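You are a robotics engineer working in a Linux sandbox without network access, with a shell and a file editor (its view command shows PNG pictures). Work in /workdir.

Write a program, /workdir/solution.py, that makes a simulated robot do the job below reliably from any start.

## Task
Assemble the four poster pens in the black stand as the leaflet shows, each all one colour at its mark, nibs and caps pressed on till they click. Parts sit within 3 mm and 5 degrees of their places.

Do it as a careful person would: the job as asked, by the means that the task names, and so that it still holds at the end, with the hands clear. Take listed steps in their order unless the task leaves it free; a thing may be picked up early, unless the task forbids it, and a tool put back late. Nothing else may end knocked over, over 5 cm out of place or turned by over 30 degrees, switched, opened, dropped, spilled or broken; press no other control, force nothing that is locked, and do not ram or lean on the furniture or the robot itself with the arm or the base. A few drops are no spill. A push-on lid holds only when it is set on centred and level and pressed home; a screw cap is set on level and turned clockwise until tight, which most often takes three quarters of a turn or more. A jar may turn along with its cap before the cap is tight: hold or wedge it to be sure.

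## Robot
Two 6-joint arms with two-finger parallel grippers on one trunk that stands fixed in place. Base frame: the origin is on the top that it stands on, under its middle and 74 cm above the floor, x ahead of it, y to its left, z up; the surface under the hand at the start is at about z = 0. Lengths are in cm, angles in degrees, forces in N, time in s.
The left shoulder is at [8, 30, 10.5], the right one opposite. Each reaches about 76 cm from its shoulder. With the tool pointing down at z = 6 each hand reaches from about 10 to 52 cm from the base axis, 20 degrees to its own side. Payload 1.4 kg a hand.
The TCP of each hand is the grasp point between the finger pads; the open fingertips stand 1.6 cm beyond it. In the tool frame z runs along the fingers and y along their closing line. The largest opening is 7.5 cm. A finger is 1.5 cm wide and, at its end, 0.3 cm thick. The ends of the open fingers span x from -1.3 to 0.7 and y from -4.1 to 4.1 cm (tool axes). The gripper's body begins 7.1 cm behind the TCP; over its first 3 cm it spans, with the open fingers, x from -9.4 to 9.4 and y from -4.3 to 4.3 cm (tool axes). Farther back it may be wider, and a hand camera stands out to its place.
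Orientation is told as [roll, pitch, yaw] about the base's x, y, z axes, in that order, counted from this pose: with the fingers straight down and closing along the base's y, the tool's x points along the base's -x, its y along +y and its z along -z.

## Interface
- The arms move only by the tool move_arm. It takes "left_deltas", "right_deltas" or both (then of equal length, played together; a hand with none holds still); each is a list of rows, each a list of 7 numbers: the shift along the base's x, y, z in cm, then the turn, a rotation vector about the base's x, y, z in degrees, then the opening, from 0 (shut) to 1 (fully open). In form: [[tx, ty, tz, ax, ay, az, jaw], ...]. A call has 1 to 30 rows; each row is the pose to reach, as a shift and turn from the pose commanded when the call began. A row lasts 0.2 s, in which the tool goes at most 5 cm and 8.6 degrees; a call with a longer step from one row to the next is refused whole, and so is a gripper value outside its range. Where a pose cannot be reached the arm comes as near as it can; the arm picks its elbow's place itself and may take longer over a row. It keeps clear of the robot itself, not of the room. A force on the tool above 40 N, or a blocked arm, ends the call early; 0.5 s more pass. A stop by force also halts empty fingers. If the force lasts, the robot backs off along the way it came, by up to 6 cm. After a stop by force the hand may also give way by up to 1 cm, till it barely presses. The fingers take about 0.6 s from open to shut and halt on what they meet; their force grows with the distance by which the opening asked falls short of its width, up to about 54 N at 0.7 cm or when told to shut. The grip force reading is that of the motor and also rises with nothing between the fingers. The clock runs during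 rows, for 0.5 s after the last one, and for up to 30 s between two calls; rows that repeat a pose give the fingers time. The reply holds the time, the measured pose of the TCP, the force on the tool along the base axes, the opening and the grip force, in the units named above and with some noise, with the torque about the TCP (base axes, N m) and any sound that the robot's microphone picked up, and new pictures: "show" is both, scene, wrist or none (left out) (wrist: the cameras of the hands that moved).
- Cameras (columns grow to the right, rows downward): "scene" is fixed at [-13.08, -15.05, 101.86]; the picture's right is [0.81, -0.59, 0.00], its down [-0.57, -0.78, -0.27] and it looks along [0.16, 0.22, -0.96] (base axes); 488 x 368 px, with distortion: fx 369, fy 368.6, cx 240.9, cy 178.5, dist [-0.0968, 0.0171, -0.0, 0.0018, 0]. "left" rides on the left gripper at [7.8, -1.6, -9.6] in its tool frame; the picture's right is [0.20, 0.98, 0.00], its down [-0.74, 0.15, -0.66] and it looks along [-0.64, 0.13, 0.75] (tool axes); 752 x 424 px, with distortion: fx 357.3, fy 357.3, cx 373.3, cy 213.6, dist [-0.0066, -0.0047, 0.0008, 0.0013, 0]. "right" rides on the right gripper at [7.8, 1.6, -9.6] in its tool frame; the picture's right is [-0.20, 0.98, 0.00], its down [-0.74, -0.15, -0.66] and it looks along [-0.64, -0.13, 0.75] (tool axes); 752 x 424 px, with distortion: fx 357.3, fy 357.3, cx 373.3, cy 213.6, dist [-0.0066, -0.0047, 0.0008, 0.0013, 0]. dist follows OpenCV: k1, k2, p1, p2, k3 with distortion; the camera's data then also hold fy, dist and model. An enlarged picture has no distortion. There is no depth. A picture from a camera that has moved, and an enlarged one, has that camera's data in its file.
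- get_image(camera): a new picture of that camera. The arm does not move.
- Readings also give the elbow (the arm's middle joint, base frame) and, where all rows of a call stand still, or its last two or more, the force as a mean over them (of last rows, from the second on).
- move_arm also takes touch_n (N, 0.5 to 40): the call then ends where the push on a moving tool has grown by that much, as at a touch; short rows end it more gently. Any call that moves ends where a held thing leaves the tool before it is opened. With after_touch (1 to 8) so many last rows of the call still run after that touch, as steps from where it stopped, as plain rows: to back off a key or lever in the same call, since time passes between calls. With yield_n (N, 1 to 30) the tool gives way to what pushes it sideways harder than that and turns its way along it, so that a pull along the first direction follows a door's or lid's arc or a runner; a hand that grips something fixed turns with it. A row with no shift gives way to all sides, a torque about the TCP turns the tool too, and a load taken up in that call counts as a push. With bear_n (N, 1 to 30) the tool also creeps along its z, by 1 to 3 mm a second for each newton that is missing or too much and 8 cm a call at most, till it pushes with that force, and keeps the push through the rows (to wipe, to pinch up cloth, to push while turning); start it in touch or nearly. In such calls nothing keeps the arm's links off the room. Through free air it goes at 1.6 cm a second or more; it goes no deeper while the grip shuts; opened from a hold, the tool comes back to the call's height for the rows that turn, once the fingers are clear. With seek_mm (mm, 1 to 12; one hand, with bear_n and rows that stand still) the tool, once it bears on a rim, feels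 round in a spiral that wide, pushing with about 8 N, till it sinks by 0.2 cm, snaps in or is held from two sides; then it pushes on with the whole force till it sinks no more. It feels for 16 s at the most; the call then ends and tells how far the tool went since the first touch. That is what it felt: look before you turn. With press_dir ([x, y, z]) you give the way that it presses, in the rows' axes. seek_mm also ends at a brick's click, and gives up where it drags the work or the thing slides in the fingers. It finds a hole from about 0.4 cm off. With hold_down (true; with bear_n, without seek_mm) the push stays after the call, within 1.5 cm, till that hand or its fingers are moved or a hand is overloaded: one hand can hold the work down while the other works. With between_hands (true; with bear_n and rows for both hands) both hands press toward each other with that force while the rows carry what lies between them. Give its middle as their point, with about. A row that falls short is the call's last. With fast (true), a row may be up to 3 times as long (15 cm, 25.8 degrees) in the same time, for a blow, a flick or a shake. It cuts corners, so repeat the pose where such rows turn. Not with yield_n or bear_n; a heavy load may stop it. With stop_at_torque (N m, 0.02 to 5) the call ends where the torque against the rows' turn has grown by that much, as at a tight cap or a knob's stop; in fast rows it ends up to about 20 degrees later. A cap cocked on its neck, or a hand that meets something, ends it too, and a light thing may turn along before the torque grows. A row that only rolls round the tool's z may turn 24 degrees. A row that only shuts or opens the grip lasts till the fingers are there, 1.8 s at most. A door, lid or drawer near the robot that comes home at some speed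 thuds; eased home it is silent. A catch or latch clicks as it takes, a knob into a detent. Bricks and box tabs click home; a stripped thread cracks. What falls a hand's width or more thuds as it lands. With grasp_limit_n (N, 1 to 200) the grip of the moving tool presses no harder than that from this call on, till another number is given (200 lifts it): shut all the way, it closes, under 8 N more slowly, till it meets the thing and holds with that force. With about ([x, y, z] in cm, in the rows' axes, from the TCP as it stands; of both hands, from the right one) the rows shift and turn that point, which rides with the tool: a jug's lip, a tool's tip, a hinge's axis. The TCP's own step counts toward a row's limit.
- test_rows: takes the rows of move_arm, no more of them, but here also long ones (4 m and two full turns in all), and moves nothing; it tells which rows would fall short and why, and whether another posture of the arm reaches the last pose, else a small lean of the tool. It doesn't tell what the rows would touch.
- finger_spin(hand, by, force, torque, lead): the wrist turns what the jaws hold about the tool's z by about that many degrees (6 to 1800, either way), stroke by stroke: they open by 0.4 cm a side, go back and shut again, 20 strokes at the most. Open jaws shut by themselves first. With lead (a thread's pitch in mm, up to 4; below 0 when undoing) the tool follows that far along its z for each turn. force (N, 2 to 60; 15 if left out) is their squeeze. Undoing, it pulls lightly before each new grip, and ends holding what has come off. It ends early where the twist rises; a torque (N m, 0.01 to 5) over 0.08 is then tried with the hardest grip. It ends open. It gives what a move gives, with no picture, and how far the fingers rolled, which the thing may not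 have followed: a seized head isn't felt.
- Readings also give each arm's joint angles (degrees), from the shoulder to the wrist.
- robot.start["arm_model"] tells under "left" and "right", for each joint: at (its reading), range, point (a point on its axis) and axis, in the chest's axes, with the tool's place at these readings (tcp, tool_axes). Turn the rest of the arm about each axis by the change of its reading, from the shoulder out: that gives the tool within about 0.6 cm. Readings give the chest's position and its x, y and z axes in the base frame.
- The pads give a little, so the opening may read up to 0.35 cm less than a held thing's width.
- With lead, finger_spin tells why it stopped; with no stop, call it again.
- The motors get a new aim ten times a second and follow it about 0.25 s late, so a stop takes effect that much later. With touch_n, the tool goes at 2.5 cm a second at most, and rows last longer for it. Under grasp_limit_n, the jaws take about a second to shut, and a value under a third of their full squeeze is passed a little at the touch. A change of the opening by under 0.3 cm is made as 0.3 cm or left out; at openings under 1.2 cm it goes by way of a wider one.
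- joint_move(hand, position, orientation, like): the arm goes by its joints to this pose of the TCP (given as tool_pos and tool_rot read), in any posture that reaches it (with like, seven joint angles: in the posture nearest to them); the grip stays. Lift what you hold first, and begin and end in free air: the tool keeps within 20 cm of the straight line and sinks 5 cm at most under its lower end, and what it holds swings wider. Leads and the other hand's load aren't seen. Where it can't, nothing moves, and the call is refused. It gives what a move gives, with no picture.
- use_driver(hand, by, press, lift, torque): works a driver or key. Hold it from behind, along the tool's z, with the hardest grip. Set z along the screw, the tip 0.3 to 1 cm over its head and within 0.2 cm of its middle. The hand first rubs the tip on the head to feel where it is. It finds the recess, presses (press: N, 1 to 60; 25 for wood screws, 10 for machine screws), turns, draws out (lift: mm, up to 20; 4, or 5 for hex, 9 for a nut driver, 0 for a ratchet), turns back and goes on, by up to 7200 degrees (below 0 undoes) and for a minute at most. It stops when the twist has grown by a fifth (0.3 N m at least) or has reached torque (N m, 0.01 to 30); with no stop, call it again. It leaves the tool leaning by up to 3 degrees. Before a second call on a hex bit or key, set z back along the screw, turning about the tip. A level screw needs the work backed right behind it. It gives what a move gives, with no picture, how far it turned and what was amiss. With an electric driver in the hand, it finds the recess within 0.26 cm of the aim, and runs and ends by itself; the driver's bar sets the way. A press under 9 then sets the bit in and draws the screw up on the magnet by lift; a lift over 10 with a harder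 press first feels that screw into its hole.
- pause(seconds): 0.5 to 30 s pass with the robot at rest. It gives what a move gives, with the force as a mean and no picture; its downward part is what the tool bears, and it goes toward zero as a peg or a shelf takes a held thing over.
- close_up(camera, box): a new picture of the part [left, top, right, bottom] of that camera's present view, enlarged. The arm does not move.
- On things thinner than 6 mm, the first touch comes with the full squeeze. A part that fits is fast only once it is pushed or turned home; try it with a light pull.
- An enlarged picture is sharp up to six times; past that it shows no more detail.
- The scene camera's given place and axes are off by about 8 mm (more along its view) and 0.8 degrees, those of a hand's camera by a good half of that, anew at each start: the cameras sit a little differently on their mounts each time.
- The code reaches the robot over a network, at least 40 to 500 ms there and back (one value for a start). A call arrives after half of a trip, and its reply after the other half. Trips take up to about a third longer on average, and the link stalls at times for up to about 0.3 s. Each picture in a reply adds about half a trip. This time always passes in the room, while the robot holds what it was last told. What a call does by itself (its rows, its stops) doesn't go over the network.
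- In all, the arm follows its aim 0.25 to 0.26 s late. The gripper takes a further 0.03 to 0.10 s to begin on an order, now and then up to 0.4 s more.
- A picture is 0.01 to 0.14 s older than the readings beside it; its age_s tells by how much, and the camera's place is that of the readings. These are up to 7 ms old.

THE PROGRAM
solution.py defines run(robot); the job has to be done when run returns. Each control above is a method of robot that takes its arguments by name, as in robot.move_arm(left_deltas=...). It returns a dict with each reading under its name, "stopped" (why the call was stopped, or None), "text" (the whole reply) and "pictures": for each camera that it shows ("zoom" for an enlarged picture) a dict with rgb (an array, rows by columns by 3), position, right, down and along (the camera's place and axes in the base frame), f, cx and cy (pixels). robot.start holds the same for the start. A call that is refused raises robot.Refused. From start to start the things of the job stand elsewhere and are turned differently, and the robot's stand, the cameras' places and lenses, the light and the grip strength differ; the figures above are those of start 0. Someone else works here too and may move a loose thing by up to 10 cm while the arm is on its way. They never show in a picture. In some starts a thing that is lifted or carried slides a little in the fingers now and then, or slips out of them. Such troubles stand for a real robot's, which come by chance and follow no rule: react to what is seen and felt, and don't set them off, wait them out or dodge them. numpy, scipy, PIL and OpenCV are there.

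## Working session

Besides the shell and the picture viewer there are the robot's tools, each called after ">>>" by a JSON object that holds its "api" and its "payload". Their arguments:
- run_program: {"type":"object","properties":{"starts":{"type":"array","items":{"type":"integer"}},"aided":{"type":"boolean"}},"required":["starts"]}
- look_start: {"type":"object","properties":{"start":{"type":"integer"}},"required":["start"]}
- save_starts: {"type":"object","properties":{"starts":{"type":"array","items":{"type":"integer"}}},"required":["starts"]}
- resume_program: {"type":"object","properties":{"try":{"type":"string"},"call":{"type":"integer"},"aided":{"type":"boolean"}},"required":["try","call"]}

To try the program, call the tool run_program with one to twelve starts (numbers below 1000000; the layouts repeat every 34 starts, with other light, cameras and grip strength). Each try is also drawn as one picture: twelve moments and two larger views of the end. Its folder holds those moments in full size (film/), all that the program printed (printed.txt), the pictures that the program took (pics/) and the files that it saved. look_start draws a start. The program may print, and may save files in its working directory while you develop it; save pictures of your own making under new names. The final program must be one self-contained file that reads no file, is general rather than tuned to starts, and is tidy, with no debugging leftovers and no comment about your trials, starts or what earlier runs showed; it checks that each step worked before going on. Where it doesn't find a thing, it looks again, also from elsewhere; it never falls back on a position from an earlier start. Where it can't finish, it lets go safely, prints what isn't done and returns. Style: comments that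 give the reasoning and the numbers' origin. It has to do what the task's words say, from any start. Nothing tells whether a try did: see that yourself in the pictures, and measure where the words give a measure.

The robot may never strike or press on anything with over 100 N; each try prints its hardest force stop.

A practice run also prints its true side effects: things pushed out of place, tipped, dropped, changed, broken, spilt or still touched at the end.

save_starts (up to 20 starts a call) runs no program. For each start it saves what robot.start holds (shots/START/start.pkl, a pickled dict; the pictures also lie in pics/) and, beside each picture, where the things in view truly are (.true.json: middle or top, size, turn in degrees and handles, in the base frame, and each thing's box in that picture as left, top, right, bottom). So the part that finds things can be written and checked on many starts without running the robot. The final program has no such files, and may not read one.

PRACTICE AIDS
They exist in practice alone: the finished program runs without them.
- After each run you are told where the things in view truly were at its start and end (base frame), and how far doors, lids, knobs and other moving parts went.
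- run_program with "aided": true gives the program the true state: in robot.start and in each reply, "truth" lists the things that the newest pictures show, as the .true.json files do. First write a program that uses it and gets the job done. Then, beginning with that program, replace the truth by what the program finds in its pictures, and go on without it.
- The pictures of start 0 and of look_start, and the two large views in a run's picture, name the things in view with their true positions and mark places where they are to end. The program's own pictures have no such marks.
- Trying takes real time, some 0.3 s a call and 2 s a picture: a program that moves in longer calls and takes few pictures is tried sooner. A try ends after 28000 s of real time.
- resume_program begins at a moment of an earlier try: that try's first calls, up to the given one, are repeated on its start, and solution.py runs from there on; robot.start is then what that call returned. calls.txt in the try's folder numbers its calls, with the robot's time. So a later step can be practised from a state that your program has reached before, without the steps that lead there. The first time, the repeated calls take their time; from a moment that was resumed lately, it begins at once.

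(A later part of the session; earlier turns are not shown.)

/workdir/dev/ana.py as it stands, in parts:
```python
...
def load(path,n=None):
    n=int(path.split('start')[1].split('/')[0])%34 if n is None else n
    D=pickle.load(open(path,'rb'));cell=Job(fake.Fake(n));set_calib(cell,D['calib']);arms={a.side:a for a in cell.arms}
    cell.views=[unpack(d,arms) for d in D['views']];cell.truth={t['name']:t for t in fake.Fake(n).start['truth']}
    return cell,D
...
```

```bash
cd /workdir && cat src/70_grips.py src/80_job.py | sed -n '421,740p'
```

```text
        correct([view], shift((0.5 if anchored else 1) * (at - fit.pose)[:3, 3]))
        note("   rested", (at - fit.pose)[:3, 3])
        part.move_to(at)
        if abs(at[2, 2]) < 0.9 or part.certainty < 1:
            part.pose = part.weigh(part.pose, way_round(view, part, part.pose, solids))
        for other in near:
            fit = fit_part([view], other, other.pose, self.solids([other]), reach=0.6)
            note_fit("near", view, other, fit)
            if fit.merit > SURE[other.shape] and (at := self.rested(view, other, fit.pose)) is not None:
                other.move_to(at)

    def reach_for(self, pick):
        """Takes the open fingers round the part; if one lands on something, they try again a little aside."""
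        arm = pick.arm
        for aside in (0, 0.15, -0.15, 0.3, -0.3):
            tool, waiting = pick.tool @ shift(aside * Y), arm.command
            for share in np.linspace(1, 0, int(length(pick.off)) + 2)[1:]:
                arm.settle(shift(share * pick.off) @ tool, (0.25, 0.4) if share else (0.18, 0.12), 4)
                if arm.bearing:
                    break
            if arm.miss(tool)[2] > -0.35:
                return
            note("landed", arm.miss(tool), arm.force)
            arm.play(np.linspace(arm.command, waiting, 5)[1:])
            arm.settle(shift(pick.off) @ tool, (0.4, 0.5), 2)
        raise Trouble("the fingers do not get down")

    def grasp(self, part, pick, force):
        """Shuts the fingers on a part; gives the pick as it was finally made."""
        arm = pick.arm
        part.tried.append(pick.tool)
        self.go(arm, arm.joints_for(shift(pick.off) @ pick.tool))
        arm.set_jaw(pick.opening)
        self.inspect(arm, part)
        arm.interim = pick.interim
        pick = plan(self, part, pick.onward, pick.rough, pick)[0]
        if pick is None:
            raise Trouble("the %s needs another grip" % part.name)
        note("pick lean %d open %.2f cost %.2f" % (pick.lean, pick.opening, pick.cost))
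        arm.set_jaw(pick.opening)
        self.reach_for(pick)
        arm.set_jaw(0, grasp_limit_n=force)
        note("grip", arm.opening, arm.reply[arm.side + "_gripper_force"], arm.miss(pick.tool))
        # The pads give by up to 0.35 cm; in a rough grip the part may settle in any way.
        least, most = (HOLDS[part.shape][0], pick.width + 0.35) if pick.rough else (pick.width - 0.38, pick.width + 0.15)
        if not least < (width := arm.opening) < most:
            arm.set_jaw(pick.opening)
            self.back_off(arm, part)
            if part.fitted and width < least:
                part.lose(part.pose)
            raise Trouble("the fingers missed the %s" % part.name)
        arm.part = part
        arm.held = pick.held if width > 2 * part.shape.radius + 0.1 and pick.rough else between_pads(inverse(arm.tool) @ part.pose)
        return pick

    def choose(self, part):
        """A pick for putting the part in or, if all of those are awkward, for laying it down elsewhere."""
        if part.pose[0, 3] > NEAR_EDGE - 7:  # it has rolled far, and the hand needs room round it
            self.edge = max(self.edge, part.pose[0, 3] + 10)
        pick, cost = plan(self, part, self.way_in(part))
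        if cost > AWKWARD and part.moves < PATIENCE:
            rough, rough_cost = plan(self, part, rough=True)
            options = [(rough, AWKWARD + 0.7 * rough_cost + 2 * part.moves)]
            if part.shape is CAP and part.pose[2, 2] < 0.9:  # stood up, it can be taken from above
                options += [plan(self, part, (shift(top + 0.6 * Z), 2.4)) for top in self.pedestals(part)]
            interim, interim_cost = min(options, key=lambda option: option[1])
            pick = dataclasses.replace(interim, interim=True) if interim_cost < cost else pick
        if pick is None:
            if part.failures % 2:  # its pose may have been misjudged
                part.lose(part.pose)
            raise Trouble("there is no grip for the %s" % part.name)
        return pick

    def fetch(self, part):
        """Gives the arm that holds the part, fit to be put in."""
        while not (arm := self.holder(part)) or arm.interim:
            if arm:
                self.put_down(arm)
                continue
            pick = self.choose(part)
            pick = self.grasp(part, pick, ROUGH_FORCE if pick.rough else CARRY_FORCE)
            part.pose, start = None, pick.arm.tool
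            for share in (1 / 3, 2 / 3, 1):
                pick.arm.slide(shift(share * pick.off) @ start)
        return arm

    def pedestals(self, part):
        """The top of the tall rack, once that is empty: up there the hand can lean 12 degrees more."""
        others = [other.shape.hull(other.pose) for other in self.parts.values() if other.pose is not None and other is not part]
        return [rack.top[:3, 3] for rack in self.racks
                if rack.height == RACK_HEIGHTS[1] and not any(rack.under(hull).any() for hull in others)]

    def free_spots(self, arm, part):
        """Open patches of the table round the racks, near to the arm but not too near to the robot."""
        row = [self.stand[1, 3]] + [rack.top[1, 3] for rack in self.racks]
        spots = grid(np.arange(14, 30, 1.5), np.arange(min(row) - 19, max(row) + 19, 1.5), [1])
        room = np.min([solid.distance(spots) for solid in self.solids()], 0)
        worth = np.minimum(room, part.shape.length / 2 + 5) - abs(spots[:, 0] - 22) / 6 - [stretch(arm, shift(spot)) for spot in spots]
        for _ in range(4):
            yield spots[worth.argmax()] - Z
            worth[length(spots - spots[worth.argmax()]) < 9] = -99

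    def ways_down(self, arm):
        """Yields poses of the held part on free spots, each with the tool's pose and a cost; easy ones first.

        The last 0.6 cm are gone by feel; from an awkward grip the part has to fall a little."""
        part, shape = arm.part, arm.part.shape
        spots = [*self.pedestals(part), *self.free_spots(arm, part)]
        for lift in (0.6, 1.1, 1.7, 2.5, 3.5):
            stances = [(0, 0)] * (lift < 1 and shape is not CORE) + [(shape.lying[0], heading) for heading in range(0, 360, 30)]
            options = []
            for spot, (tilt, heading) in itertools.product(spots, stances):
                goal = shift(spot) @ turn(2, heading) @ turn(1, tilt) @ shift(-Z * shape.length / 2)
                goal = raised(goal, spot[2] - shape.hull(goal)[:, 2].min())
                tool, cost = placings(self, arm, part, arm.held, arm.opening, raised(goal, lift), 2.4)
                cost = cost / 3 + lift + length(spot - arm.tool[:3, 3]) / 60
                options += [(cost + self.random.uniform(0, 1.5) * (tilt > 0) - spot[2] / 4, goal, tool, cost)] * int(cost < np.inf)
            yield from [option[1:] for option in sorted(options, key=lambda option: option[0])[:30]]

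    def put_down(self, arm):
        """Sets the held part down on the table, where it is easy to take again."""
        part, best = arm.part, (np.inf, None, None)
        for count, (goal, tool, cost) in enumerate(self.ways_down(arm)):
            part.pose, part.tried, arm.part = goal, [], None
            best = min(best, (cost + min(plan(self, part, self.way_in(part))[1], 25), goal, tool), key=lambda option: option[0])
            part.pose, arm.part = None, part
            if best[0] < AWKWARD - 2 + count / 3:
                break
        cost, goal, tool = best
        if tool is None:
            raise Trouble("there is no room to put the %s down" % part.name)
        note("put down", part.name, goal[:3, 3], goal[:3, 2], cost, (tool @ arm.held)[2, 3] - goal[2, 3])
        self.go(arm, arm.joints_for(raised(tool, 2.4)))
        for height in (1.5, 0.7, 0.1, -0.3, -0.6, -0.8):
            if not arm.bearing:
                arm.slide(raised(tool, height))
        self.release(arm)
        part.pose, part.moves, part.mover = goal, part.moves + 1, arm

    def press(self, arm):
        """Pushes straight down on the held part, harder step by step, till it snaps."""
        part = arm.part
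        arm.set_jaw(0, grasp_limit_n=200)
        rest = arm.command
        for force in range(6, 50, 3):
            if arm.snapped or arm.force > 35:  # the robot stops at 40 N
                break
            lead = pressing(arm, arm.q, self.seat(part), force) - arm.q
            if not arm.play(np.linspace(arm.command, rest + lead, 3)[1:]):
                break
            note("press", force, (arm.tool @ arm.held)[:3, 3] - self.seat(part), arm.reply[arm.side + "_ft_force"])
        arm.play(np.linspace(arm.command, rest, 5)[1:])
        part.clicked = arm.snapped

    def back_off(self, arm, part):
        """Takes the open fingers clear of the part, as far as the arm can."""
        start, off = arm.tool, way_off(arm, part, arm.tool)
        for share in (1 / 3, 1, 1):
            goal = shift(share * off) @ start
            if arm.room(arm.joints_for(goal)) < 0 or length(arm.slide(goal)) < 0.6 and share == 1:
                break

    def release(self, arm):
        part, arm.part = arm.part, None
        part.pose = arm.tool @ arm.held
        arm.play([arm.q + 0.3 * (arm.command - arm.q)], jaw=arm.opening + 1.2)
        self.back_off(arm, part)

    def check(self, arm, part):
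        """Looks whether the part is in its place; if the hand's view does not show it, from other sides."""
        shown = self.base_of(part) if part.shape is CORE else part
        part.pose, wides = shift(self.seat(part)), []
        hull = np.vstack([shown.shape.hull(shown.pose), part.pose[:3, 3] - Z])
        for _ in range(3):
            wides.append(self.look_over(hull[::7], wides, (16, 26)) if wides else arm.look())
            self.anchor(wides[-1:], STAND)
            views = [wides[-1], wides[-1].arm.frame(hull, 1.0)]
            fit = fit_part(views, shown, shown.pose, self.solids([shown]), [0.2, 0.2, 0.5, 2, 2])
            note_fit("check", views[-1], shown, fit)
            note("   off", fit.pose[:3, 3] - self.seat(shown))
            if fit.found > 0.55 and fit.count > 20 and length(fit.pose[:3, 3] - self.seat(shown)) < 0.8:
                shown.pose = fit.pose
                return
            if part.shape in (NIB, CAP):  # it has snapped, or else the fingers will feel for it
                return
        part.lose(part.pose)
        self.stand_in_doubt = True
        raise Trouble("the %s is not in its place" % part.name)

    def holder(self, part):
        return next((arm for arm in self.arms if arm.part is part), None)

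    def advance(self, part):
        """Takes a part from wherever it is to its place, and presses it home if it is one that snaps."""
        if self.stand_in_doubt:
            self.find_stand_again()
            self.stand_in_doubt = False
        if part.sought:
            self.search(part)
            part.fitted = length(part.pose[:3, 3] - self.seat(part)) < 0.8 and part.pose[2, 2] > 0.99
        if not part.fitted:
            arm = self.fetch(part)
            Insertion(self, arm).make()
            if part.shape in (NIB, CAP) and (arm.snapped or can_press(arm.tool)):
                self.press(arm)
            self.release(arm)
            self.check(arm, part)
        if not self.done(part):
            pick = plan(self, part)[0]
            if pick is None:
                raise Trouble("there is no grip to press the %s with" % part.name)
            arm = pick.arm
            arm.snapped = False
            self.grasp(part, pick, 200)
            self.press(arm)
            self.release(arm)
            self.check(arm, part)
        if not self.done(part):
            raise Trouble("the %s did not snap" % part.name)

    def done(self, part):
        return part.fitted and (part.clicked or part.shape in (BARREL, CORE))

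    def recover(self):
        """After a trouble: notes what has slipped out, and lifts the hands off the work."""
        for arm in self.arms:
            if arm.part:
                arm.play([arm.command] * 4)  # empty fingers have shut by then
                if arm.part.fitted:
                    self.release(arm)
                elif arm.opening < HOLDS[arm.part.shape][0]:
                    note("lost", arm.part.name, arm.tool[:3, 3])
                    arm.part.lose(arm.tool)
                    arm.part = None
            for _ in range(4):
                up = raised(arm.tool, 1.2)
                if self.space(arm, arm.opening).clearance(arm.q)[0] > 1 or arm.room(arm.joints_for(up)) < 0:
                    break
                arm.slide(up)

    def attempt(self, step, *arguments):
        """Runs a step; after a trouble the hands are made safe, and False is given."""
        try:
            step(*arguments)
            return True
        except (Trouble, ValueError) as trouble:  # the latter from a fit to a picture that shows too little
            note("TROUBLE", trouble, "" if isinstance(trouble, Trouble) else traceback.format_exc())
            self.last_trouble = trouble
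            with contextlib.suppress(Trouble):
                self.recover()
            return False

    def stage(self, shape):
        """One step of the leaflet, for all pens that have come this far."""
        before = SHAPES[:SHAPES.index(shape)]
        parts = [self.parts[shape, colour] for colour in range(4) if all(self.done(self.parts[s, colour]) for s in before)]
        while left := [part for part in parts if not self.done(part) and part.failures < PATIENCE]:
            # A part that gave trouble comes last: its neighbours may make room.
            part = min(left, key=lambda part: (part.failures, part.pose is None or part.pose[2, 2] < 0.9))
            # While it is in the hand it gets a second chance; after that, a new grip.
            if self.attempt(self.advance, part) or self.holder(part) and self.attempt(self.advance, part):
                continue
            part.failures += 1
            part.trouble = self.last_trouble
            self.empty_hands()

    def empty_hands(self):
        """Puts down what is held; if no way to a free spot is found, then right below."""
        for arm in self.arms:
            for step in (self.put_down, self.put_down, self.put_down, self.let_go):
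                if arm.part:
                    self.attempt(step, arm)

    def let_go(self, arm):
        """Lowers the held part as far as there is room, and opens the fingers there."""
        part, space = arm.part, self.space(arm, arm.opening)
        for _ in range(40):
            if arm.bearing or space.clearance(arm.joints_for(raised(arm.tool, -0.7)))[0] < 0:
                break
            arm.slide(raised(arm.tool, -0.7))
        self.release(arm)
        part.lose(part.pose)

    def work(self):
        for step in (self.measure_mounts, self.discover_stand, self.calibrate_on_stand, self.find_furniture, self.find_parts):
            if not any(self.attempt(step) for _ in range(5)):
                return
        note("SURVEYED", [part.name for part in self.parts.values() if part.pose is None], dump_stage(self, "survey"))
        for shape in SHAPES:
            self.stage(shape)
            note("STAGE DONE", shape.name, dump_stage(self, shape.name))
        # What was wedged in may be free, now that the other parts are gone.
        for part in self.parts.values():
            part.failures = min(part.failures, PATIENCE - 3)
        for shape in SHAPES:
            self.stage(shape)

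    def finish(self):
        """Folds the empty hands away, and tells what is not done."""
        self.empty_hands()
        for arm in sorted(self.arms, key=lambda arm: -abs(arm.q - parked(arm.side)).max()):
            any(self.attempt(self.travel, arm, parked(arm.side)) for _ in range(3))
        undone = [part for part in self.parts.values() if not self.done(part)]
        if not self.surveyed:
            print("Nothing is assembled: %s." % self.last_trouble)
        for part in undone if self.surveyed else ():
            print("Not done: the %s (%s)." % (part.name, part.trouble or "the step before it is not done"))
        if not undone:
            print("All four pens are assembled.")


def run(robot):
    job = Job(robot)
    job.work()
    job.finish()
```

```bash
cd /workdir && cat src/60_cell.py
```

```text
# ------------------------------------------------------------------------------------------------
# The work cell: what is known of the room, and how to get about in it and look at it
# ------------------------------------------------------------------------------------------------

# The hands keep to the near part of the table, which they can survey.
NEAR_AREA, NEAR_EDGE = grid(np.arange(10, 35, 4), np.arange(-30, 80, 4), [1]), 37
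# Until the survey is done: no part is taller than 11 cm, and a leaflet may lean back behind them.
UNSURVEYED = [Box(shift([40, 0, 0]), (64, 260, 22)), Box(shift([31.5, 40, 0]) @ turn(1, 27) @ shift([6, 0, 16]), (12, 124, 32))]
# The merit above which a fit is taken for the part; false fits seldom pass 0.4.
SURE = {BARREL: 0.62, CORE: 0.7, NIB: 0.52, CAP: 0.7}
STAND = "stand"


def beyond(edge):
    """What lies past this x, far ahead or behind the robot counts as filled."""
    return [Box(shift([edge + 30, 0, 0]), (60, 260, 26)), Box(shift([max(edge, 51) + 25, 0, 20]), (50, 260, 80)),
            Box(shift([-27, 0, 0]), (40, 260, 40))]


def parked(side):
    """Folded up high and turned outward, clear of the other arm's way."""
    return np.array([92 * SIDES[side], -22, 85, 72, 0, 0], float)


class Cell:
    def __init__(self, robot):
        self.random = np.random.default_rng(0)
        self.arms = [Arm(robot, side) for side in SIDES]
        self.views, self.stand, self.leaflet, self.racks = [], None, None, []
        self.parts = {(shape, colour): Part(shape, colour) for shape in SHAPES for colour in range(4)}
        self.surveyed, self.sightings, self.edge = False, [], NEAR_EDGE

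    def other(self, arm):
        return self.arms[arm is self.arms[0]]

    def solids(self, without=()):
        """All that stands on the table, but for the given parts and racks (or STAND)."""
        solids = robot_body() + ([self.leaflet] if self.leaflet else [])
        solids += [rack.solid for rack in self.racks if rack not in without] + self.pegs()
        if self.stand is not None and STAND not in without:
            solids.append(Box(self.stand @ shift(Z * STAND_SIZE[2] / 2), STAND_SIZE))
        return solids + [solid for part in self.parts.values() if part not in without for solid in part.solids()]

    def pegs(self):
        """The bare pegs: in the row where caps stand, across from the nibs."""
        pegs = []
        for rack in self.racks:
            feet = [(part.shape, carry(inverse(rack.top), part.pose[None, :3, 3])[0]) for part in self.parts.values()
                    if part.pose is not None and part.pose[2, 2] > 0.99 and rack.under(part.pose[None, :3, 3])[0]]
            rack.peg_side = np.sign(sum(foot[1] * ((shape is CAP) - (shape is NIB)) for shape, foot in feet)) or rack.peg_side
            rows = [ROW_Y * rack.peg_side] if rack.peg_side else [-ROW_Y, ROW_Y]
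            pegs += [Rod(*carry(rack.top, [place, place + PEG_HEIGHT * Z]), PEG_RADIUS) for place in grid(SLOT_X, rows, [0])
                     if rack.height == RACK_HEIGHTS[0] and all(length((foot - place)[:2]) > 1 for _, foot in feet)]
        return pegs

    def screens(self):
        """What hides the table, or shows the pens' colours without being a part."""
        marks = [Box(self.stand @ shift([0, MARK_Y, MARK_TOP]), (18, 2, 0.1))]
        return robot_body() + marks + ([self.leaflet] if self.leaflet else [])

    def support(self, points):
        """The height of the surface under these points."""
        on_stand = (abs(carry(inverse(self.stand), points)[..., :2]) < STAND_SIZE[:2] / 2).all(-1)
        return np.max([on_stand * STAND_SIZE[2]] + [rack.under(points) * rack.height for rack in self.racks], 0)

    def seats(self, part):
        """The poses in which the part would stand in a rack or in the stand."""
        feet = [foot for rack in self.racks for foot in rack.seats(part.shape)]
        feet += list(carry(self.stand, grid(SLOT_X, [HOLE_Y], [HOLE_FLOOR]))) * (part.shape is BARREL)
        return [shift(foot) for foot in feet]

    def rested(self, view, part, at):
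        """The pose slid along the line of sight till the part rests, since its size tells its distance
        less well; None if nothing is there to rest on."""
        shape, middle, lowest = part.shape, part.shape.middle(at), part.shape.hull(at)[:, 2].min()
        holes = [seat[2, 3] for seat in self.seats(part) if at[2, 2] > 0.98 and length(seat[:2, 3] - at[:2, 3]) < 3.5]
        sight, furniture = middle - view.camera[:3, 3], self.solids(self.parts.values())
        levels = {0, *(holes or self.support(shape.hull(at)))}
        for level in sorted((level for level in levels if abs(lowest - level) < 1.2), key=lambda level: abs(lowest - level)):
            rest = shift(-sight * (lowest - level) / min(sight[2], -0.4 * length(sight))) @ at
            axis = carry(rest, np.linspace(0.5, shape.length - 0.5, 8)[:, None] * Z)
            if level in holes or min(solid.distance(axis).min() for solid in furniture if solid.span > 3) > -0.2:
                return rest
        return None

    def space(self, arm, opening, without=(), other_at=None):
        other = self.other(arm)
        other_at = other.q if other_at is None else other_at
        solids = self.solids(without) + beyond(self.edge) + ([] if self.surveyed else UNSURVEYED)
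        # The robot stops a move 7 cm from where it reads the other arm to be; that may be 4 cm from where it is.
        return Space(arm, opening, solids + arm_solids(other.true_links(other_at), 6),
                     arm_solids(links(other.side, other_at), 7.2), arm.part is not None and arm.part not in without)

    def go(self, arm, goal):
        """Takes an arm to these joint angles; the other one is parked first."""
        other = self.other(arm)
        if abs(other.q - parked(other.side)).max() > 8:
            self.travel(other, parked(other.side))
        self.travel(arm, goal)

    def travel(self, arm, goal):
        """A move that the robot cuts short is planned anew from there, unless something was hit or lost."""
        arm.local = np.eye(4)
        for _ in range(3):
            way = self.space(arm, arm.opening).path(arm.q, goal, self.random)
            note(*["NO WAY", arm.side, arm.q, goal, arm.held] * (way is None))
            if way is None:
                break
            if arm.follow(way):
                return
            if "blocked" not in (arm.reply["stopped"] or "blocked"):
                raise Trouble("the %s arm was stopped on its way" % arm.side)
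        raise Trouble("the %s arm found no free way" % arm.side)

    def viewpoints(self, arm, targets, distances, elevations, count):
        """Free postures in which the camera has one of the targets above or beside the fingertips."""
        tries, draw = 60 * count, self.random.uniform
        aims = targets[self.random.integers(len(targets), size=tries)]
        cameras = (shift(aims) @ turn(2, draw(-180, 180, tries)) @ turn(1, 90 + draw(*elevations, tries))
                   @ turn(2, draw(0, 180, tries)) @ shift(-Z * draw(*distances, (tries, 1)))
                   @ turn(1, draw(-30, 30, tries)) @ turn(0, draw(-22, 5, tries)))
        q = arm.joints_for(cameras @ inverse(arm.mount))
        # Till the arm is calibrated, its wrist may be 10 degrees nearer to a stop than it reads.
        q = q[arm.room(q) > 4 if self.surveyed else (arm.room(q) > 10) & (arm.true_tool(q)[:, 2, 3] > 15)][:4 * count]
        space = self.space(arm, FULL_OPENING, other_at=parked(self.other(arm).side))
        return q[space.clearance(q) > (2 if self.surveyed else 2.9)][:count]

    def sight_lines(self, arm, q, points):
        """From the points to the camera in each posture; and which of them the picture would show."""
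        tools = arm.true_tool(q)
        cameras = tools @ arm.mount
        shown = arm.lens.inside(arm.lens.pixels(carry(inverse(cameras), points)), 12)
        in_hand = carry(inverse(tools), points)
        shown[shown] = ~behind_hand(in_hand[shown], arm.mount[:3, 3], arm.opening, 0.3)
        return cameras[:, None, :3, 3] - points, shown

    def look_over(self, points, earlier, distances=(22, 40)):
        """Takes the picture that adds most to the earlier views of these points."""
        seen = [(view.camera[:3, 3] - points, view.sees(points, self.solids())) for view in earlier]
        best = (0, None, None)
        for arm in self.arms:
            q = self.viewpoints(arm, points, distances, (45, 90), 120)
            if not len(q):
                continue
            lines, shown = self.sight_lines(arm, q, points)
            gain = shown * ramp(length(lines), 60, 24) * ramp(unit(lines)[..., 2], 0.4, 0.75)
            for line, was_seen in seen:  # a view from nearly the same side adds little
                again = 0.35 + 0.6 * ramp(angle_between(lines, line), 35, 10)
                gain = gain * (1 - again * was_seen * ramp(length(line), 55, 28))
            for k in np.argsort(-gain.sum(1))[:12]:
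                score = gain[k] @ ~in_shadow(points, points[0] + lines[k, 0], self.solids(), 0.1)
                score *= 1 if abs(arm.q - parked(arm.side)).max() > 8 else 0.8  # changing arms takes time
                best = max(best, (score, arm, q[k]), key=lambda option: option[0])
        if best[1] is None:
            raise Trouble("no place to look from")
        self.go(best[1], best[2])
        self.views.append(best[1].look())
        return self.views[-1]

    def measure_mounts(self):
        for arm in self.arms:
            views = [arm.look()]
            for opening in (4.5, 1.5):
                arm.play([arm.command] * 4, jaw=opening)
                views.append(arm.look())
            views.append(arm.zoom(views[-1].project(arm.tool[:3, 3]), 2.5))
            arm.mount = arm.finger_mount = find_mount(views)[0]
            # Folding up before turning keeps the hand above all that has not been seen yet.
            arm.follow([arm.q, np.r_[arm.q[0], parked(arm.side)[1:]], parked(arm.side)])

    def sight_stand(self, view):
        """A sighting of the stand from where the arm is, or None; from afar the picture is enlarged."""
        fit = find_stand(view)
        middle = self.stand if fit is None else fit.pose
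        views = [view]
        if middle is not None and length(middle[:3, 3] - view.camera[:3, 3]) > 28:
            views.append(view.arm.zoom(view.project(middle[:3, 3] + 3 * Z), length(middle[:3, 3] - view.camera[:3, 3]) / 19))
            fit = find_stand(views[1]) or fit
        if fit is None:
            return None
        fit = fit_outline(views, stand_outline(), fit.pose, [2] * 3 + [6] * 3, 0.15)
        # The leaflet shows stands too, but none of them level and on the table.
        if fit.found < 0.7 or abs(fit.pose[2, 3]) > 4 or angle_between(fit.pose[:3, 2], Z) > 12:
            return None
        return 0, view, inverse(view.camera) @ fit.pose, fit.covariance

    def recalibrate(self):
        marks, misfits = calibrate(self.arms, [self.stand] + [rack.top for rack in self.racks], self.sightings)
        self.stand, self.racks = marks[0], [Rack(top) for top in marks[1:]]
        for view in self.views:
            view.place()
        return misfits

    def discover_stand(self):
        for _ in range(14):
            sighting = self.sight_stand(self.look_over(NEAR_AREA, self.views, (30, 45)))
            if sighting:
                self.stand, self.sightings = levelled(sighting[1].camera @ sighting[2]), [sighting]
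                self.recalibrate()
                return
        raise Trouble("the stand is nowhere to be seen")

    def calibrate_on_stand(self):
        for arm in sorted(self.arms, key=lambda arm: arm is not self.sightings[0][1].arm):
            tried = [view.q for _, view, _, _ in self.sightings if view.arm is arm]
            blocking = robot_body() + arm_solids(links(self.other(arm).side, parked(self.other(arm).side)), 6)
            for _ in range(12):
                if sum(view.arm is arm for _, view, _, _ in self.sightings) >= 5:
                    break
                # Postures as unlike each other as can be tell the most about the joints.
                marks = carry(self.stand, grid(SLOT_X, [MARK_Y, HOLE_Y], [MARK_TOP]))
                far = max(36, length(self.stand[:2, 3] - [6, 30 * SIDES[arm.side]]) - 15)
                q = self.viewpoints(arm, marks[2:6], (19, far), (30, 90), 200)
                if not len(q):
                    continue
                lines, shown = self.sight_lines(arm, q, marks)
                novelty = np.min([length(q - old) for old in tried], 0) if tried else 200 - length(q - arm.q)
                order = np.argsort(-novelty * shown.mean(1) ** 3)[:40]
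                tried.append(q[min(order, key=lambda k: in_shadow(marks, marks[0] + lines[k, 0], blocking, 0.5).sum() // 2)])
                self.go(arm, tried[-1])
                self.views.append(arm.look())
                sighting = self.sight_stand(self.views[-1])
                if sighting:
                    self.sightings.append(sighting)
                    self.recalibrate()

    def find_furniture(self):
        """The leaflet and the racks; the racks then extend the calibration to where the parts are."""
        area = NEAR_AREA[abs(NEAR_AREA[:, 1] - self.stand[1, 3]) < 40]
        for count in (4, 3, 3, 3):
            for _ in range(count):
                self.look_over(area, self.views)
            self.leaflet = find_leaflet(self.views, self.random)
            self.racks = find_racks(self.views, self.screens())
            if self.leaflet and len(self.racks) == 2:
                break
        for number, rack in enumerate(self.racks, 1):
            corners = carry(rack.top, grid([-9, 0, 9], [-4.5, 4.5], [0]))
            for arm in self.arms:
                for view in best_views([view for view in self.views if view.arm is arm], corners, self.screens(), 4):
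                    fit = sight_rack(view, rack)
                    if fit:
                        self.sightings.append((number, view, inverse(view.camera) @ fit.pose, 2 * fit.covariance))
        self.recalibrate()
        self.leaflet = find_leaflet(self.views, self.random)

    def suspects(self, view, wanted, area):
        """Pixels and places of the patches in the wanted parts' colours that nothing known explains."""
        unknown = unexplained(view, self.screens(), self.parts.values())
        spots = np.array([px for colour in {part.colour for part in wanted if part.sought}
                          for px, _ in patches(view, colour, unknown)]).reshape(-1, 2)
        places = on_plane(view, spots, 2)
        near = (places[:, 0] > -2) & (places[:, 0] < area[:, 0].max() + 10)
        return spots[near], places[near]

    def scan(self, wanted, area, count, witnesses=()):
        """Looks for the wanted parts from up to count places, enlarging every patch that may be one.

        witnesses are earlier pictures that still hold."""
        earlier = []
        while len(earlier) < count and any(part.sought for part in wanted):
            hints = [self.suspects(view, wanted, area)[1] for view in earlier]
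            view = self.look_over(np.vstack([area] + 4 * hints), earlier, (20, 32))
            earlier.append(view)
            done = []
            for _ in range(5):
                spots, places = self.suspects(view, wanted, area)
                far = length(places - view.camera[:3, 3])
                new = (far < 45) & ~np.any([(abs(spots - middle) < reach).all(1) for middle, reach in done], 0)
                if not new.any():
                    break
                # A window of about 23 x 13 cm round the patch that has most others near it.
                spots, times = spots[new], np.clip(far[new].mean() / 11, 1.6, 4)
                reach = view.size / 2 / times - 3 * view.f[0] / far[new].mean()
                near = (abs(spots - spots[:, None]) < 1.3 * reach).all(-1)
                group = spots[near[near.sum(1).argmax()]]
                done.append(((group.min(0) + group.max(0)) / 2, 1.01 * np.maximum(reach, 0)))
                self.identify(view.arm.zoom(done[-1][0], times), wanted, [*witnesses, *earlier])
        for part in wanted:
            part.sought &= part.pose is None

    def find_parts(self):
        self.scan(list(self.parts.values()), NEAR_AREA[abs(NEAR_AREA[:, 1] - self.stand[1, 3]) < 40], 12, self.views[:])
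        self.surveyed = True

    def search(self, part):
        """Looks for a part round where it was last, then everywhere."""
        if part.last_place is not None:
            self.find_rack_again(part)
            for reach, count in ((10, 4), (25, 8)):  # a dropped part bounces and rolls some 10 to 25 cm
                area = grid(*[np.linspace(-reach, reach, 11)] * 2, [1]) + part.last_place * [1, 1, 0]
                self.scan([part], area[area[:, 0] > 2], count)
        self.scan([part], grid(np.arange(2, 40, 4), np.arange(-40, 84, 4), [1]), 12)
        self.scan([part], grid(np.arange(-2, 56, 5), np.arange(-65, 96, 5), [1]), 10)
        if part.pose is None:
            part.failures += 2  # a search takes long
            raise Trouble("the %s is nowhere to be seen" % part.name)

    def find_rack_again(self, part):
        """A part that is not in its place may have gone with its rack; then so have the others."""
        for rack in [rack for rack in self.racks if rack.under(part.last_place[None])[0]]:
            area, views = grid(np.arange(-15, 16, 3), np.arange(-15, 16, 3), [0]) + rack.top[:3, 3], []
            while len(views) < 4 and not any(sight_rack(view, rack) for view in views):
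                views.append(self.look_over(area, views, (26, 38)))
            for found in find_racks(views, self.screens()) if len(views) == 4 else ():
                if found.height == rack.height:
                    top = min(found.top, found.top @ turn(2, 180), key=lambda top: angle_between(top[:3, 0], rack.top[:3, 0]))
                    move = top @ inverse(rack.top)
                    note("rack moved", step_between(rack.top, top))
                    for other in self.parts.values():
                        if other.pose is not None and rack.under(other.pose[None, :3, 3])[0]:
                            other.pose = move @ other.pose
                    part.last_place = carry(move, [part.last_place])[0]
                    self.racks[self.racks.index(rack)] = Rack(top)

    def find_stand_again(self):
        """Finds the stand after it may have been moved; what is in it goes along."""
        area, earlier = grid(np.arange(-12, 13, 4), np.arange(-12, 13, 4), [4]) + self.stand[:3, 3], []
        for _ in range(6):
            earlier.append(self.look_over(area, earlier, (28, 40)))
            sighting = self.sight_stand(earlier[-1])
            if sighting:
                move = levelled(earlier[-1].camera @ sighting[2]) @ inverse(self.stand)
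                note("stand moved", step_between(self.stand, move @ self.stand))
                self.stand = move @ self.stand
                for part in self.parts.values():
                    part.pose = move @ part.pose if part.fitted else part.pose
                return
        raise Trouble("the stand is nowhere to be seen")

    def finds(self, view, part, unknown, solids):
        """The part's best fits anywhere in a picture, each with the pose in which it would rest."""
        starts = [at for at in self.seats(part) if likeness(view, part, at, solids) > 0.35]
        for px, area in patches(view, part.colour, unknown):
            if (area < 2.2) if part.shape is NIB else (area > 1.2):
                starts += guesses(view, part, px, unknown, self.support)
        fits = sorted((fit_part([view], part, at, solids) for at in starts), key=lambda fit: -fit.merit)
        rests = [(fit, self.rested(view, part, fit.pose)) for fit in fits if fit.merit > 0.3]
        return [(fit, at) for fit, at in rests if at is not None][:3]

    def identify(self, view, wanted, witnesses):
        for shape in (BARREL, CORE, CAP, NIB):  # the larger parts first, so that they explain their patches
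            missing = [part for part in wanted if part.shape is shape and part.sought]
            unknown = unexplained(view, self.screens(), self.parts.values()) if missing else None
            for part in missing:
                solids = self.solids([other for other in self.parts.values() if other.sought])
                for fit, at in self.finds(view, part, unknown, solids):
                    at = next((seat for seat in self.seats(part) if at[2, 2] > 0.98 and length(seat[:3, 3] - at[:3, 3]) < 1.2), at)
                    score = fit.merit + borne_out(witnesses, view, part, at, solids)
                    note_fit("seen", view, part, fit)
                    note("   score", score)
                    # For false finds the two merits add up to 1.1 at the most, for true ones mostly to over 1.4.
                    if score > max(part.score, 1.05):
                        part.score = score
                        part.move_to(at)
                if part.pose is not None:
                    part.pose = part.weigh(part.pose, way_round(view, part, part.pose, solids))
                    part.sought = part.score < 1.35 or part.certainty < 1
```

```bash
cd /workdir && grep -n "yellow nib" runs/032_start129/log.txt | cut -c1-150 | head -40; grep -n "TROUBLE\|^lost\|heard" runs/032_start129/log.txt | cut -c1-150
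```

```text
40:seen #2 yellow nib m0.84 f0.91 n151 [12.42 11.6   1.02] tilt 100.2
42:seen #2 yellow nib m0.84 f0.91 n151 [12.42 11.6   1.03] tilt 100.2
44:seen #2 yellow nib m0.84 f0.91 n152 [12.42 11.6   1.07] tilt 100.3
376:plan yellow nib  None None
377:plan yellow nib rough left lean 110 open 1.67 cost 6.36 6.36 [-0.28 -0.    1.35]
379:inspect #49 yellow nib m0.79 f0.90 n125 [12.88 11.34  0.95] tilt 99.9
381:plan yellow nib rough None None
382:TROUBLE the yellow nib needs another grip 
531:plan yellow nib  None None
532:plan yellow nib rough None None
533:TROUBLE there is no grip for the yellow nib 
534:seen #66 yellow nib m0.87 f0.98 n168 [12.43 11.6   1.11] tilt 100.2
536:seen #66 yellow nib m0.87 f0.98 n168 [12.43 11.6   1.11] tilt 100.2
538:seen #66 yellow nib m0.87 f0.97 n169 [12.42 11.6   1.14] tilt 100.4
540:seen #67 yellow nib m0.87 f0.98 n143 [12.52 11.61  1.27] tilt 100.0
542:seen #67 yellow nib m0.86 f0.99 n142 [12.54 11.65  1.33] tilt 100.2
544:seen #67 yellow nib m0.86 f0.99 n142 [12.54 11.65  1.32] tilt 100.2
546:plan yellow nib  None None
547:plan yellow nib rough left lean -110 open 5.41 cost 6.62 6.62 [-0.19 -1.93  0.93]
549:inspect #68 yellow nib m0.68 f0.83 n82 [12.43 11.57  1.08] tilt 100.2
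551:plan yellow nib rough left lean -110 open 5.41 cost 6.69 6.69 [-0.19 -1.93  0.93]
556:plan yellow nib  None None
557:plan yellow nib  left lean 49 open 2.66 cost 6.34 10.23 [1.32 0.   2.67]
558:plan yellow nib  None None
559:plan yellow nib  right lean 91 open 2.66 cost 5.92 12.82 [ 2.01 -0.    1.14]
560:plan yellow nib  None None
561:plan yellow nib  right lean 91 open 2.66 cost 4.17 12.69 [2.01 0.   1.02]
562:plan yellow nib  left lean 55 open 2.06 cost 6.77 10.76 [1.52 0.   2.45]
563:plan yellow nib  None None
564:plan yellow nib  None None
565:plan yellow nib  right lean 91 open 2.66 cost 4.88 11.77 [ 2.01 -0.    1.14]
566:plan yellow nib  None None
567:plan yellow nib  None None
568:plan yellow nib  None None
569:plan yellow nib  None None
570:plan yellow nib  right lean 91 open 2.66 cost 7.51 14.71 [ 2.01 -0.    1.26]
571:plan yellow nib  left lean 61 open 1.76 cost 12.18 18.27 [ 1.63 -0.    2.3 ]
572:plan yellow nib  right lean 85 open 2.66 cost 4.93 11.45 [2.03 0.   1.36]
573:plan yellow nib  right lean 91 open 2.66 cost 4.17 12.69 [2.01 0.   1.02]
574:plan yellow nib  None None
370:  TEXT heard: snap
382:TROUBLE the yellow nib needs another grip 
440:  TEXT heard: snap
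525:  TEXT heard: snap
533:TROUBLE there is no grip for the yellow nib 
577:  TEXT heard: thud
580:TROUBLE the left arm was stopped on its way 
581:lost yellow nib [24.58 53.98 10.6 ]
595:TROUBLE there is no grip for the yellow nib 
616:TROUBLE there is no grip for the yellow nib 
619:TROUBLE there is no grip for the yellow nib 
634:TROUBLE there is no grip for the yellow nib 
637:TROUBLE there is no grip for the yellow nib 
671:  TEXT heard: snap
708:  TEXT heard: snap
741:  TEXT heard: snap
760:TROUBLE there is no grip for the yellow nib 
773:TROUBLE there is no grip for the yellow nib 
776:TROUBLE there is no grip for the yellow nib 
```

View /workdir/runs/032_start129/film.png

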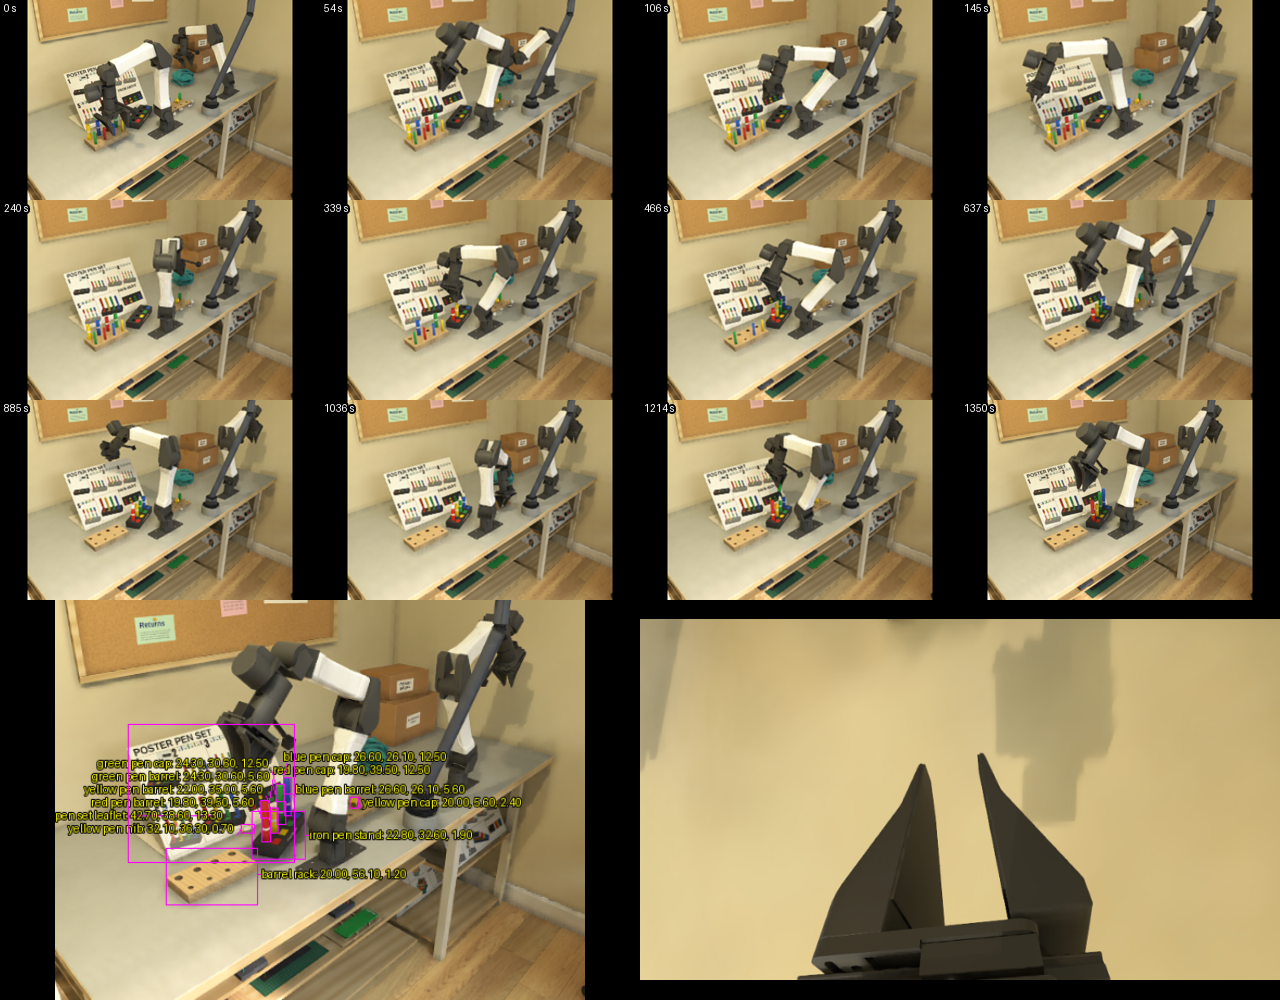

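```bash
cd /workdir && cat dev/worlds.py && cat > tmp/o1.py <<'E'
import pickle,glob,numpy as np
B=np.degrees(np.arctan2(6,24.5))
for f in sorted(glob.glob('runs/03*/state.pkl')):
    t=pickle.load(open(f,'rb'))['trace']
    q=np.array([x[1] for x in t])
    out=2+np.sin(np.radians(np.cumsum(q[:,1:4],-1)-[0,B,0]))@[26.4,25.2,7.4]
    print(f,np.round(np.percentile(out,[0,1,5]),1),(out<6).sum())
E
python3 tmp/o1.py; cat src/50_parts.py
```

```text
exec(open('/workdir/dev/ana.py').read())
nm={'barrel':'pen barrel','core':'ink core','nib':'pen nib','cap':'pen cap'}
def paths():
    P={}
    for f in sorted(glob.glob('/workdir/runs/02[5-8]_*/state.pkl'))+sorted(glob.glob('/workdir/runs/029_*/state.pkl')): P[int(f.split('start')[1].split('/')[0])%34]=f
    return P
def offset(cell):
    return np.median([carry(p.pose,[p.shape.length/2*Z])[0]-cell.truth[COLOURS[p.colour]+' '+nm[p.shape.name]]['centre'] for p in cell.parts.values() if p.pose is not None and COLOURS[p.colour]+' '+nm[p.shape.name] in cell.truth],0)
def light(path):
    n=int(path.split('start')[1].split('/')[0])%34
    D=pickle.load(open(path,'rb'));cell=Job(fake.Fake(n));set_calib(cell,D['calib']);cell.truth={t['name']:t for t in fake.Fake(n).start['truth']};cell.surveyed=True
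    return cell
def world(n):
    if n in (4,7,25,17):
        cell=light('/workdir/runs/%s_start%d/survey.pkl'%('020' if n==17 else '021',n));m=offset(cell)
    else:
        D=pickle.load(open('/workdir/tmp/world%d.pkl'%n,'rb'));cell=Job(fake.Fake(n));set_calib(cell,D['calib']);m=D['offset'];cell.surveyed=True
        cell.truth={t['name']:t for t in fake.Fake(n).start['truth']}
        if n in (0,9): cell.racks=[r if r.height<2 else Rack(shift([19.99,36.34,2.4] if n==0 else [18.45,65.72,2.4])@pose(r.top[:3,:3])@turn(2,-2*(n==0))) for r in cell.racks]
    S=shift(-m*[1,1,0]);cell.stand=S@cell.stand;cell.racks=[Rack(S@r.top) for r in cell.racks];cell.leaflet=Box(S@cell.leaflet.pose,cell.leaflet.half*2,.3)
    for a in cell.arms: a.base=S@a.base;a.q=parked(a.side);a.command=a.q.copy()
    for p in cell.parts.values():
        p.sought=False
        if p.pose is not None: p.pose=S@p.pose
        else: print('from truth',n,p.name);p.pose=shift(np.array(cell.truth[COLOURS[p.colour]+' '+nm[p.shape.name]]['centre'])-p.shape.length/2*Z)
    return cell
runs/030_start37/state.pkl [ 4.7 12.2 13.3] 1
runs/030_start40/state.pkl [12.6 12.7 13.4] 0
runs/030_start43/state.pkl [ 1.7  8.9 11.9] 1
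runs/030_start55/state.pkl [ 3.7 10.7 11.1] 1
runs/030_start61/state.pkl [8.2 8.3 8.5] 0
runs/030_start66/state.pkl [ 9.6  9.7 11.2] 0
runs/030_start79/state.pkl [ 7.1 11.6 12.9] 0
runs/030_start82/state.pkl [ 9.5 10.3 13.5] 0
runs/031_start39/state.pkl [ 3.8 11.8 12.2] 1
runs/031_start40/state.pkl [ 8.6  9.7 12.2] 0
runs/031_start61/state.pkl [11.  12.4 13.1] 0
runs/031_start74/state.pkl [ 6.2 11.6 13.4] 0
runs/031_start82/state.pkl [10.2 10.5 13.6] 0
runs/031_start95/state.pkl [ 8.7 10.1 12.5] 0
runs/032_start108/state.pkl [-0.7 11.1 11.4] 1
runs/032_start116/state.pkl [10.2 10.3 13.7] 0
runs/032_start120/state.pkl [11.4 11.5 13.4] 0
runs/032_start129/state.pkl [ 8.8  8.9 12.1] 0
runs/032_start77/state.pkl [ 8.7  8.9 11.7] 0
runs/032_start89/state.pkl [10.4 10.5 11.4] 0

# ------------------------------------------------------------------------------------------------
# The pens' parts are turned shapes. A part's frame lies at the end that goes down, z along its axis.
# ------------------------------------------------------------------------------------------------

AIR, TINTED, WHITE, MOUTH = range(4)


class Shape:
    """profile: radius, height and the look of the surface from there on, from the bottom to the top."""

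    def __init__(self, name, profile, rods, sunk, lying):
        self.name, self.rods, self.sunk, self.lying = name, rods, sunk, lying
        self.r, self.z, looks = np.array(profile, float).T
        self.looks, self.length, self.radius = looks[:-1].astype(int), self.z[-1], self.r.max()
        self.slopes = unit(np.c_[np.diff(self.r), np.diff(self.z)])
        self.normals = self.slopes[:, ::-1] * [1, -1]
        self.rings = np.array([circle(z * Z, r, 16)[0] for r, z in zip(self.r, self.z)])

    def balls(self, at):
        return np.vstack([ball_chain(*carry(at, [low * Z, high * Z]), radius, int((high - low) / radius) + 2)
                          for radius, low, high in self.rods])

    def hull(self, at):
        return carry(at, self.rings.reshape(-1, 3))

    def middle(self, at):
        return carry(at, [self.length / 2 * Z])[0]

    def end_for_end(self, at):
        return at @ shift(self.length * Z) @ turn(1, 180)

    def cast(self, eye, rays):
        """How far these unit rays go till they hit the shape (inf if they miss), and what they hit."""
        (nr, nz), r0, z0 = self.normals.T, self.r[:-1], self.z[:-1]
        # On a cone, nr * radius = level - nz * z; squared, that is a quadratic in the distance.
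        level, climb = nr * r0 + nz * (z0 - eye[2]), -nz * rays[:, 2:]
        a = nr**2 * (rays[:, :2] ** 2).sum(1, keepdims=True) - climb**2
        b = nr**2 * (rays[:, :2] @ eye[:2])[:, None] - level * climb
        root = b**2 - a * (nr**2 * (eye[:2] @ eye[:2]) - level**2)
        far = (-b + np.array([-1, 1])[:, None, None] * np.sqrt(np.maximum(root, 0))) / np.where(abs(a) < 1e-12, 1e-12, a)
        hits = eye + far[..., None] * rays[:, None]
        dr, dz = length(hits[..., :2]) - r0, hits[..., 2] - z0
        run = dr * self.slopes[:, 0] + dz * self.slopes[:, 1]
        on = (abs(dr * nr + dz * nz) < 1e-4) & (run >= 0) & (run <= np.hypot(np.diff(self.r), np.diff(self.z)))
        far = np.where(on, far, np.inf).min(0)
        return far.min(1), np.where(np.isfinite(far.min(1)), self.looks[far.argmin(1)], AIR)

    def edges(self, eye, blur):
        """Outline and colour borders as seen from eye: points, tangents, outward directions, inner look.

        Edges of strips that look narrower than the angle blur (radians) are left out."""
        heading, away = np.arctan2(eye[1], eye[0]), np.hypot(*eye[:2]) + 1e-9
        pieces = []
        for k, (nr, nz) in enumerate(self.normals):
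            count = int(abs(self.z[k + 1] - self.z[k]) * (9 if self.length < 5 else 5))
            cosine = (nr * self.r[k] + nz * (self.z[k] - eye[2])) / (nr * away) if count else 1
            for side in (-1, 1) if abs(cosine) < 1 else ():
                angle, share = heading + side * np.arccos(cosine), (np.arange(count)[:, None] + 0.5) / count
                radial = np.array([np.cos(angle), np.sin(angle), 0])
                a, b = (self.r[j] * radial + self.z[j] * Z for j in (k, k + 1))
                pieces.append((a + share * (b - a), np.tile(unit(b - a), (count, 1)),
                               np.tile(nr * radial + nz * Z, (count, 1)), np.full(count, self.looks[k])))
        for k in range(1, len(self.looks)):
            points, tangents, radial = circle(self.z[k] * Z, self.r[k], int(8 + 44 * self.r[k]))
            below, above = (nr * radial + nz * Z for nr, nz in self.normals[k - 1:k + 1])
            faces = [((eye - points) * normal).sum(1) > 0 for normal in (below, above)]
            (dr, dz), (next_dr, next_dz) = self.slopes[k - 1:k + 1]
            looks = self.looks[k - 1:k + 1]
            rim = (faces[0] != faces[1]) & (dr * next_dz - dz * next_dr > 0)
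            pieces.append((points[rim], tangents[rim], (below + above)[rim], np.where(faces[0], *looks)[rim]))
            onward, both = (dr + next_dr) * radial + (dz + next_dz) * Z, faces[0] & faces[1]
            for inner, sign in zip(looks, (1, -1)) if looks[0] != looks[1] else ():
                if inner == MOUTH or MOUTH not in looks:
                    pieces.append((points[both], tangents[both], sign * onward[both], np.full(both.sum(), inner)))
        points, tangents, outward, looks = map(np.concatenate, zip(*pieces))
        rays = unit(points - eye)
        across = unit(np.cross(rays, tangents))
        across *= np.sign((across * outward).sum(1, keepdims=True))
        free = self.cast(eye, unit(rays + 3e-4 * across))[0] > length(points - eye) - 0.15
        free &= self.cast(eye, unit(rays - blur * across))[1] == looks
        return points[free], tangents[free], outward[free], looks[free]


# Measured in enlarged pictures. The rods (radius, from, to) stand in for the shape as an obstacle.
BARREL = Shape("barrel", [(0, 0, TINTED), (0.82, 0, TINTED), (0.9, 0.1, TINTED), (0.9, 5.73, WHITE), (0.9, 6.34, TINTED),
                          (0.9, 9.2, TINTED), (0.715, 9.2, MOUTH), (0, 9.2, AIR)], [(0.9, 0, 9.2)], 1.8, (90, 75, 105))
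CORE = Shape("core", [(0, 0, TINTED), (0.51, 0, TINTED), (0.58, 0.12, TINTED), (0.58, 7.78, TINTED), (0.51, 7.9, TINTED),
                      (0, 7.9, AIR)], [(0.58, 0, 7.9)], 1.8, (90, 72))
NIB = Shape("nib", [(0, 0, WHITE), (0.5, 0, WHITE), (0.63, 0.15, WHITE), (0.63, 0.8, WHITE), (0.9, 0.8, TINTED),
                    (0.9, 1.08, WHITE), (0.68, 1.08, WHITE), (0.68, 2.4, WHITE), (0.405, 3.1, WHITE), (0.32, 3.1, TINTED),
                    (0.32, 3.6, TINTED), (0.095, 4.1, TINTED), (0, 4.1, AIR)],
            [(0.67, 0, 2.6), (0.9, 0.8, 1.1), (0.4, 2.6, 4.1)], 0.8, (99, 70, 120))
CAP = Shape("cap", [(0, 0, MOUTH), (0.76, 0, TINTED), (0.975, 0, TINTED), (0.975, 3.75, TINTED), (0.88, 4.0, TINTED),
                    (0, 4.0, AIR)], [(0.98, 0, 4.0)], 0, (90, 60, 120))
SHAPES = (BARREL, CORE, NIB, CAP)


class Part:
    def __init__(self, shape, colour):
        self.shape, self.colour, self.name = shape, colour, COLOURS[colour] + " " + shape.name
        self.pose = None  # not known, or in a hand
        self.fitted, self.clicked, self.last_place = False, False, None
        # It is sought till there is evidence enough for its place (score) and its way round (certainty).
        self.sought, self.score, self.certainty = True, 0, 0
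        self.trouble, self.failures = None, 0
        self.moves, self.mover = 0, None  # how often it was put down, and by which arm last
        self.tried = []  # the tool's poses in which it was to be gripped

    def solids(self, at=None):
        at = self.pose if at is None else at
        return [] if at is None else [Rod(*carry(at, [low * Z, high * Z]), radius, self.colour)
                                      for radius, low, high in self.shape.rods]

    def lose(self, near):
        self.pose, self.last_place = None, near[:3, 3]
        self.sought, self.score, self.fitted, self.clicked = True, 0, False, False

    def move_to(self, at):
        """A core's ends are alike; a cap that is found where it was keeps its way round."""
        stayed = self.pose is not None and length(self.shape.middle(at) - self.shape.middle(self.pose)) < 1.5
        self.certainty = self.certainty * stayed if self.shape is CAP else 1
        axis = Z if self.shape is CORE else self.pose[:3, 2] if self.shape is CAP and stayed else at[:3, 2]
        self.pose = at if at[:3, 2] @ axis >= 0 else self.shape.end_for_end(at)

    def weigh(self, at, evidence):
        """Adds evidence that at is the right way round; gives the way that is now the likelier."""
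        total = min(self.certainty, 1.5) + evidence
        self.certainty = abs(total)
        return at if total >= 0 else self.shape.end_for_end(at)

    def outline(self, solids=()):
        """For fit_outline; solids are what may hide the part."""

        def outline(view, at):
            points, tangents, outward, looks = self.shape.edges(view.eye_in(at), 4 / view.f[0])
            seen = view.sees(carry(at, points), solids, 0.06)
            looks = looks[seen, None]

            def suits(inner, outer):
                own, beyond = (colour_shares(side, view.white)[..., self.colour] for side in (inner, outer))
                pale = ramp(inner.min(-1) / (inner.max(-1) + 1), 0.45, 0.65) * ramp(inner.max(-1), 45, 75)
                # The glossy sides mirror the table; there, the colour 4 pixels further in has to do.
                change = np.log((inner + 8) / (outer + 8)) @ TINTS[self.colour]
                own = np.maximum(own, np.pad(own, ((0, 0), (8, 0)))[:, :-8] * ramp(change, 0.03, 0.15))
                return np.select([looks == TINTED, looks == WHITE], [own * (1 - 0.5 * beyond), pale],
                                 0.4 + 0.6 * beyond * brighter_outside(inner, outer))

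            return points[seen], tangents[seen], outward[seen], suits

        return outline
```

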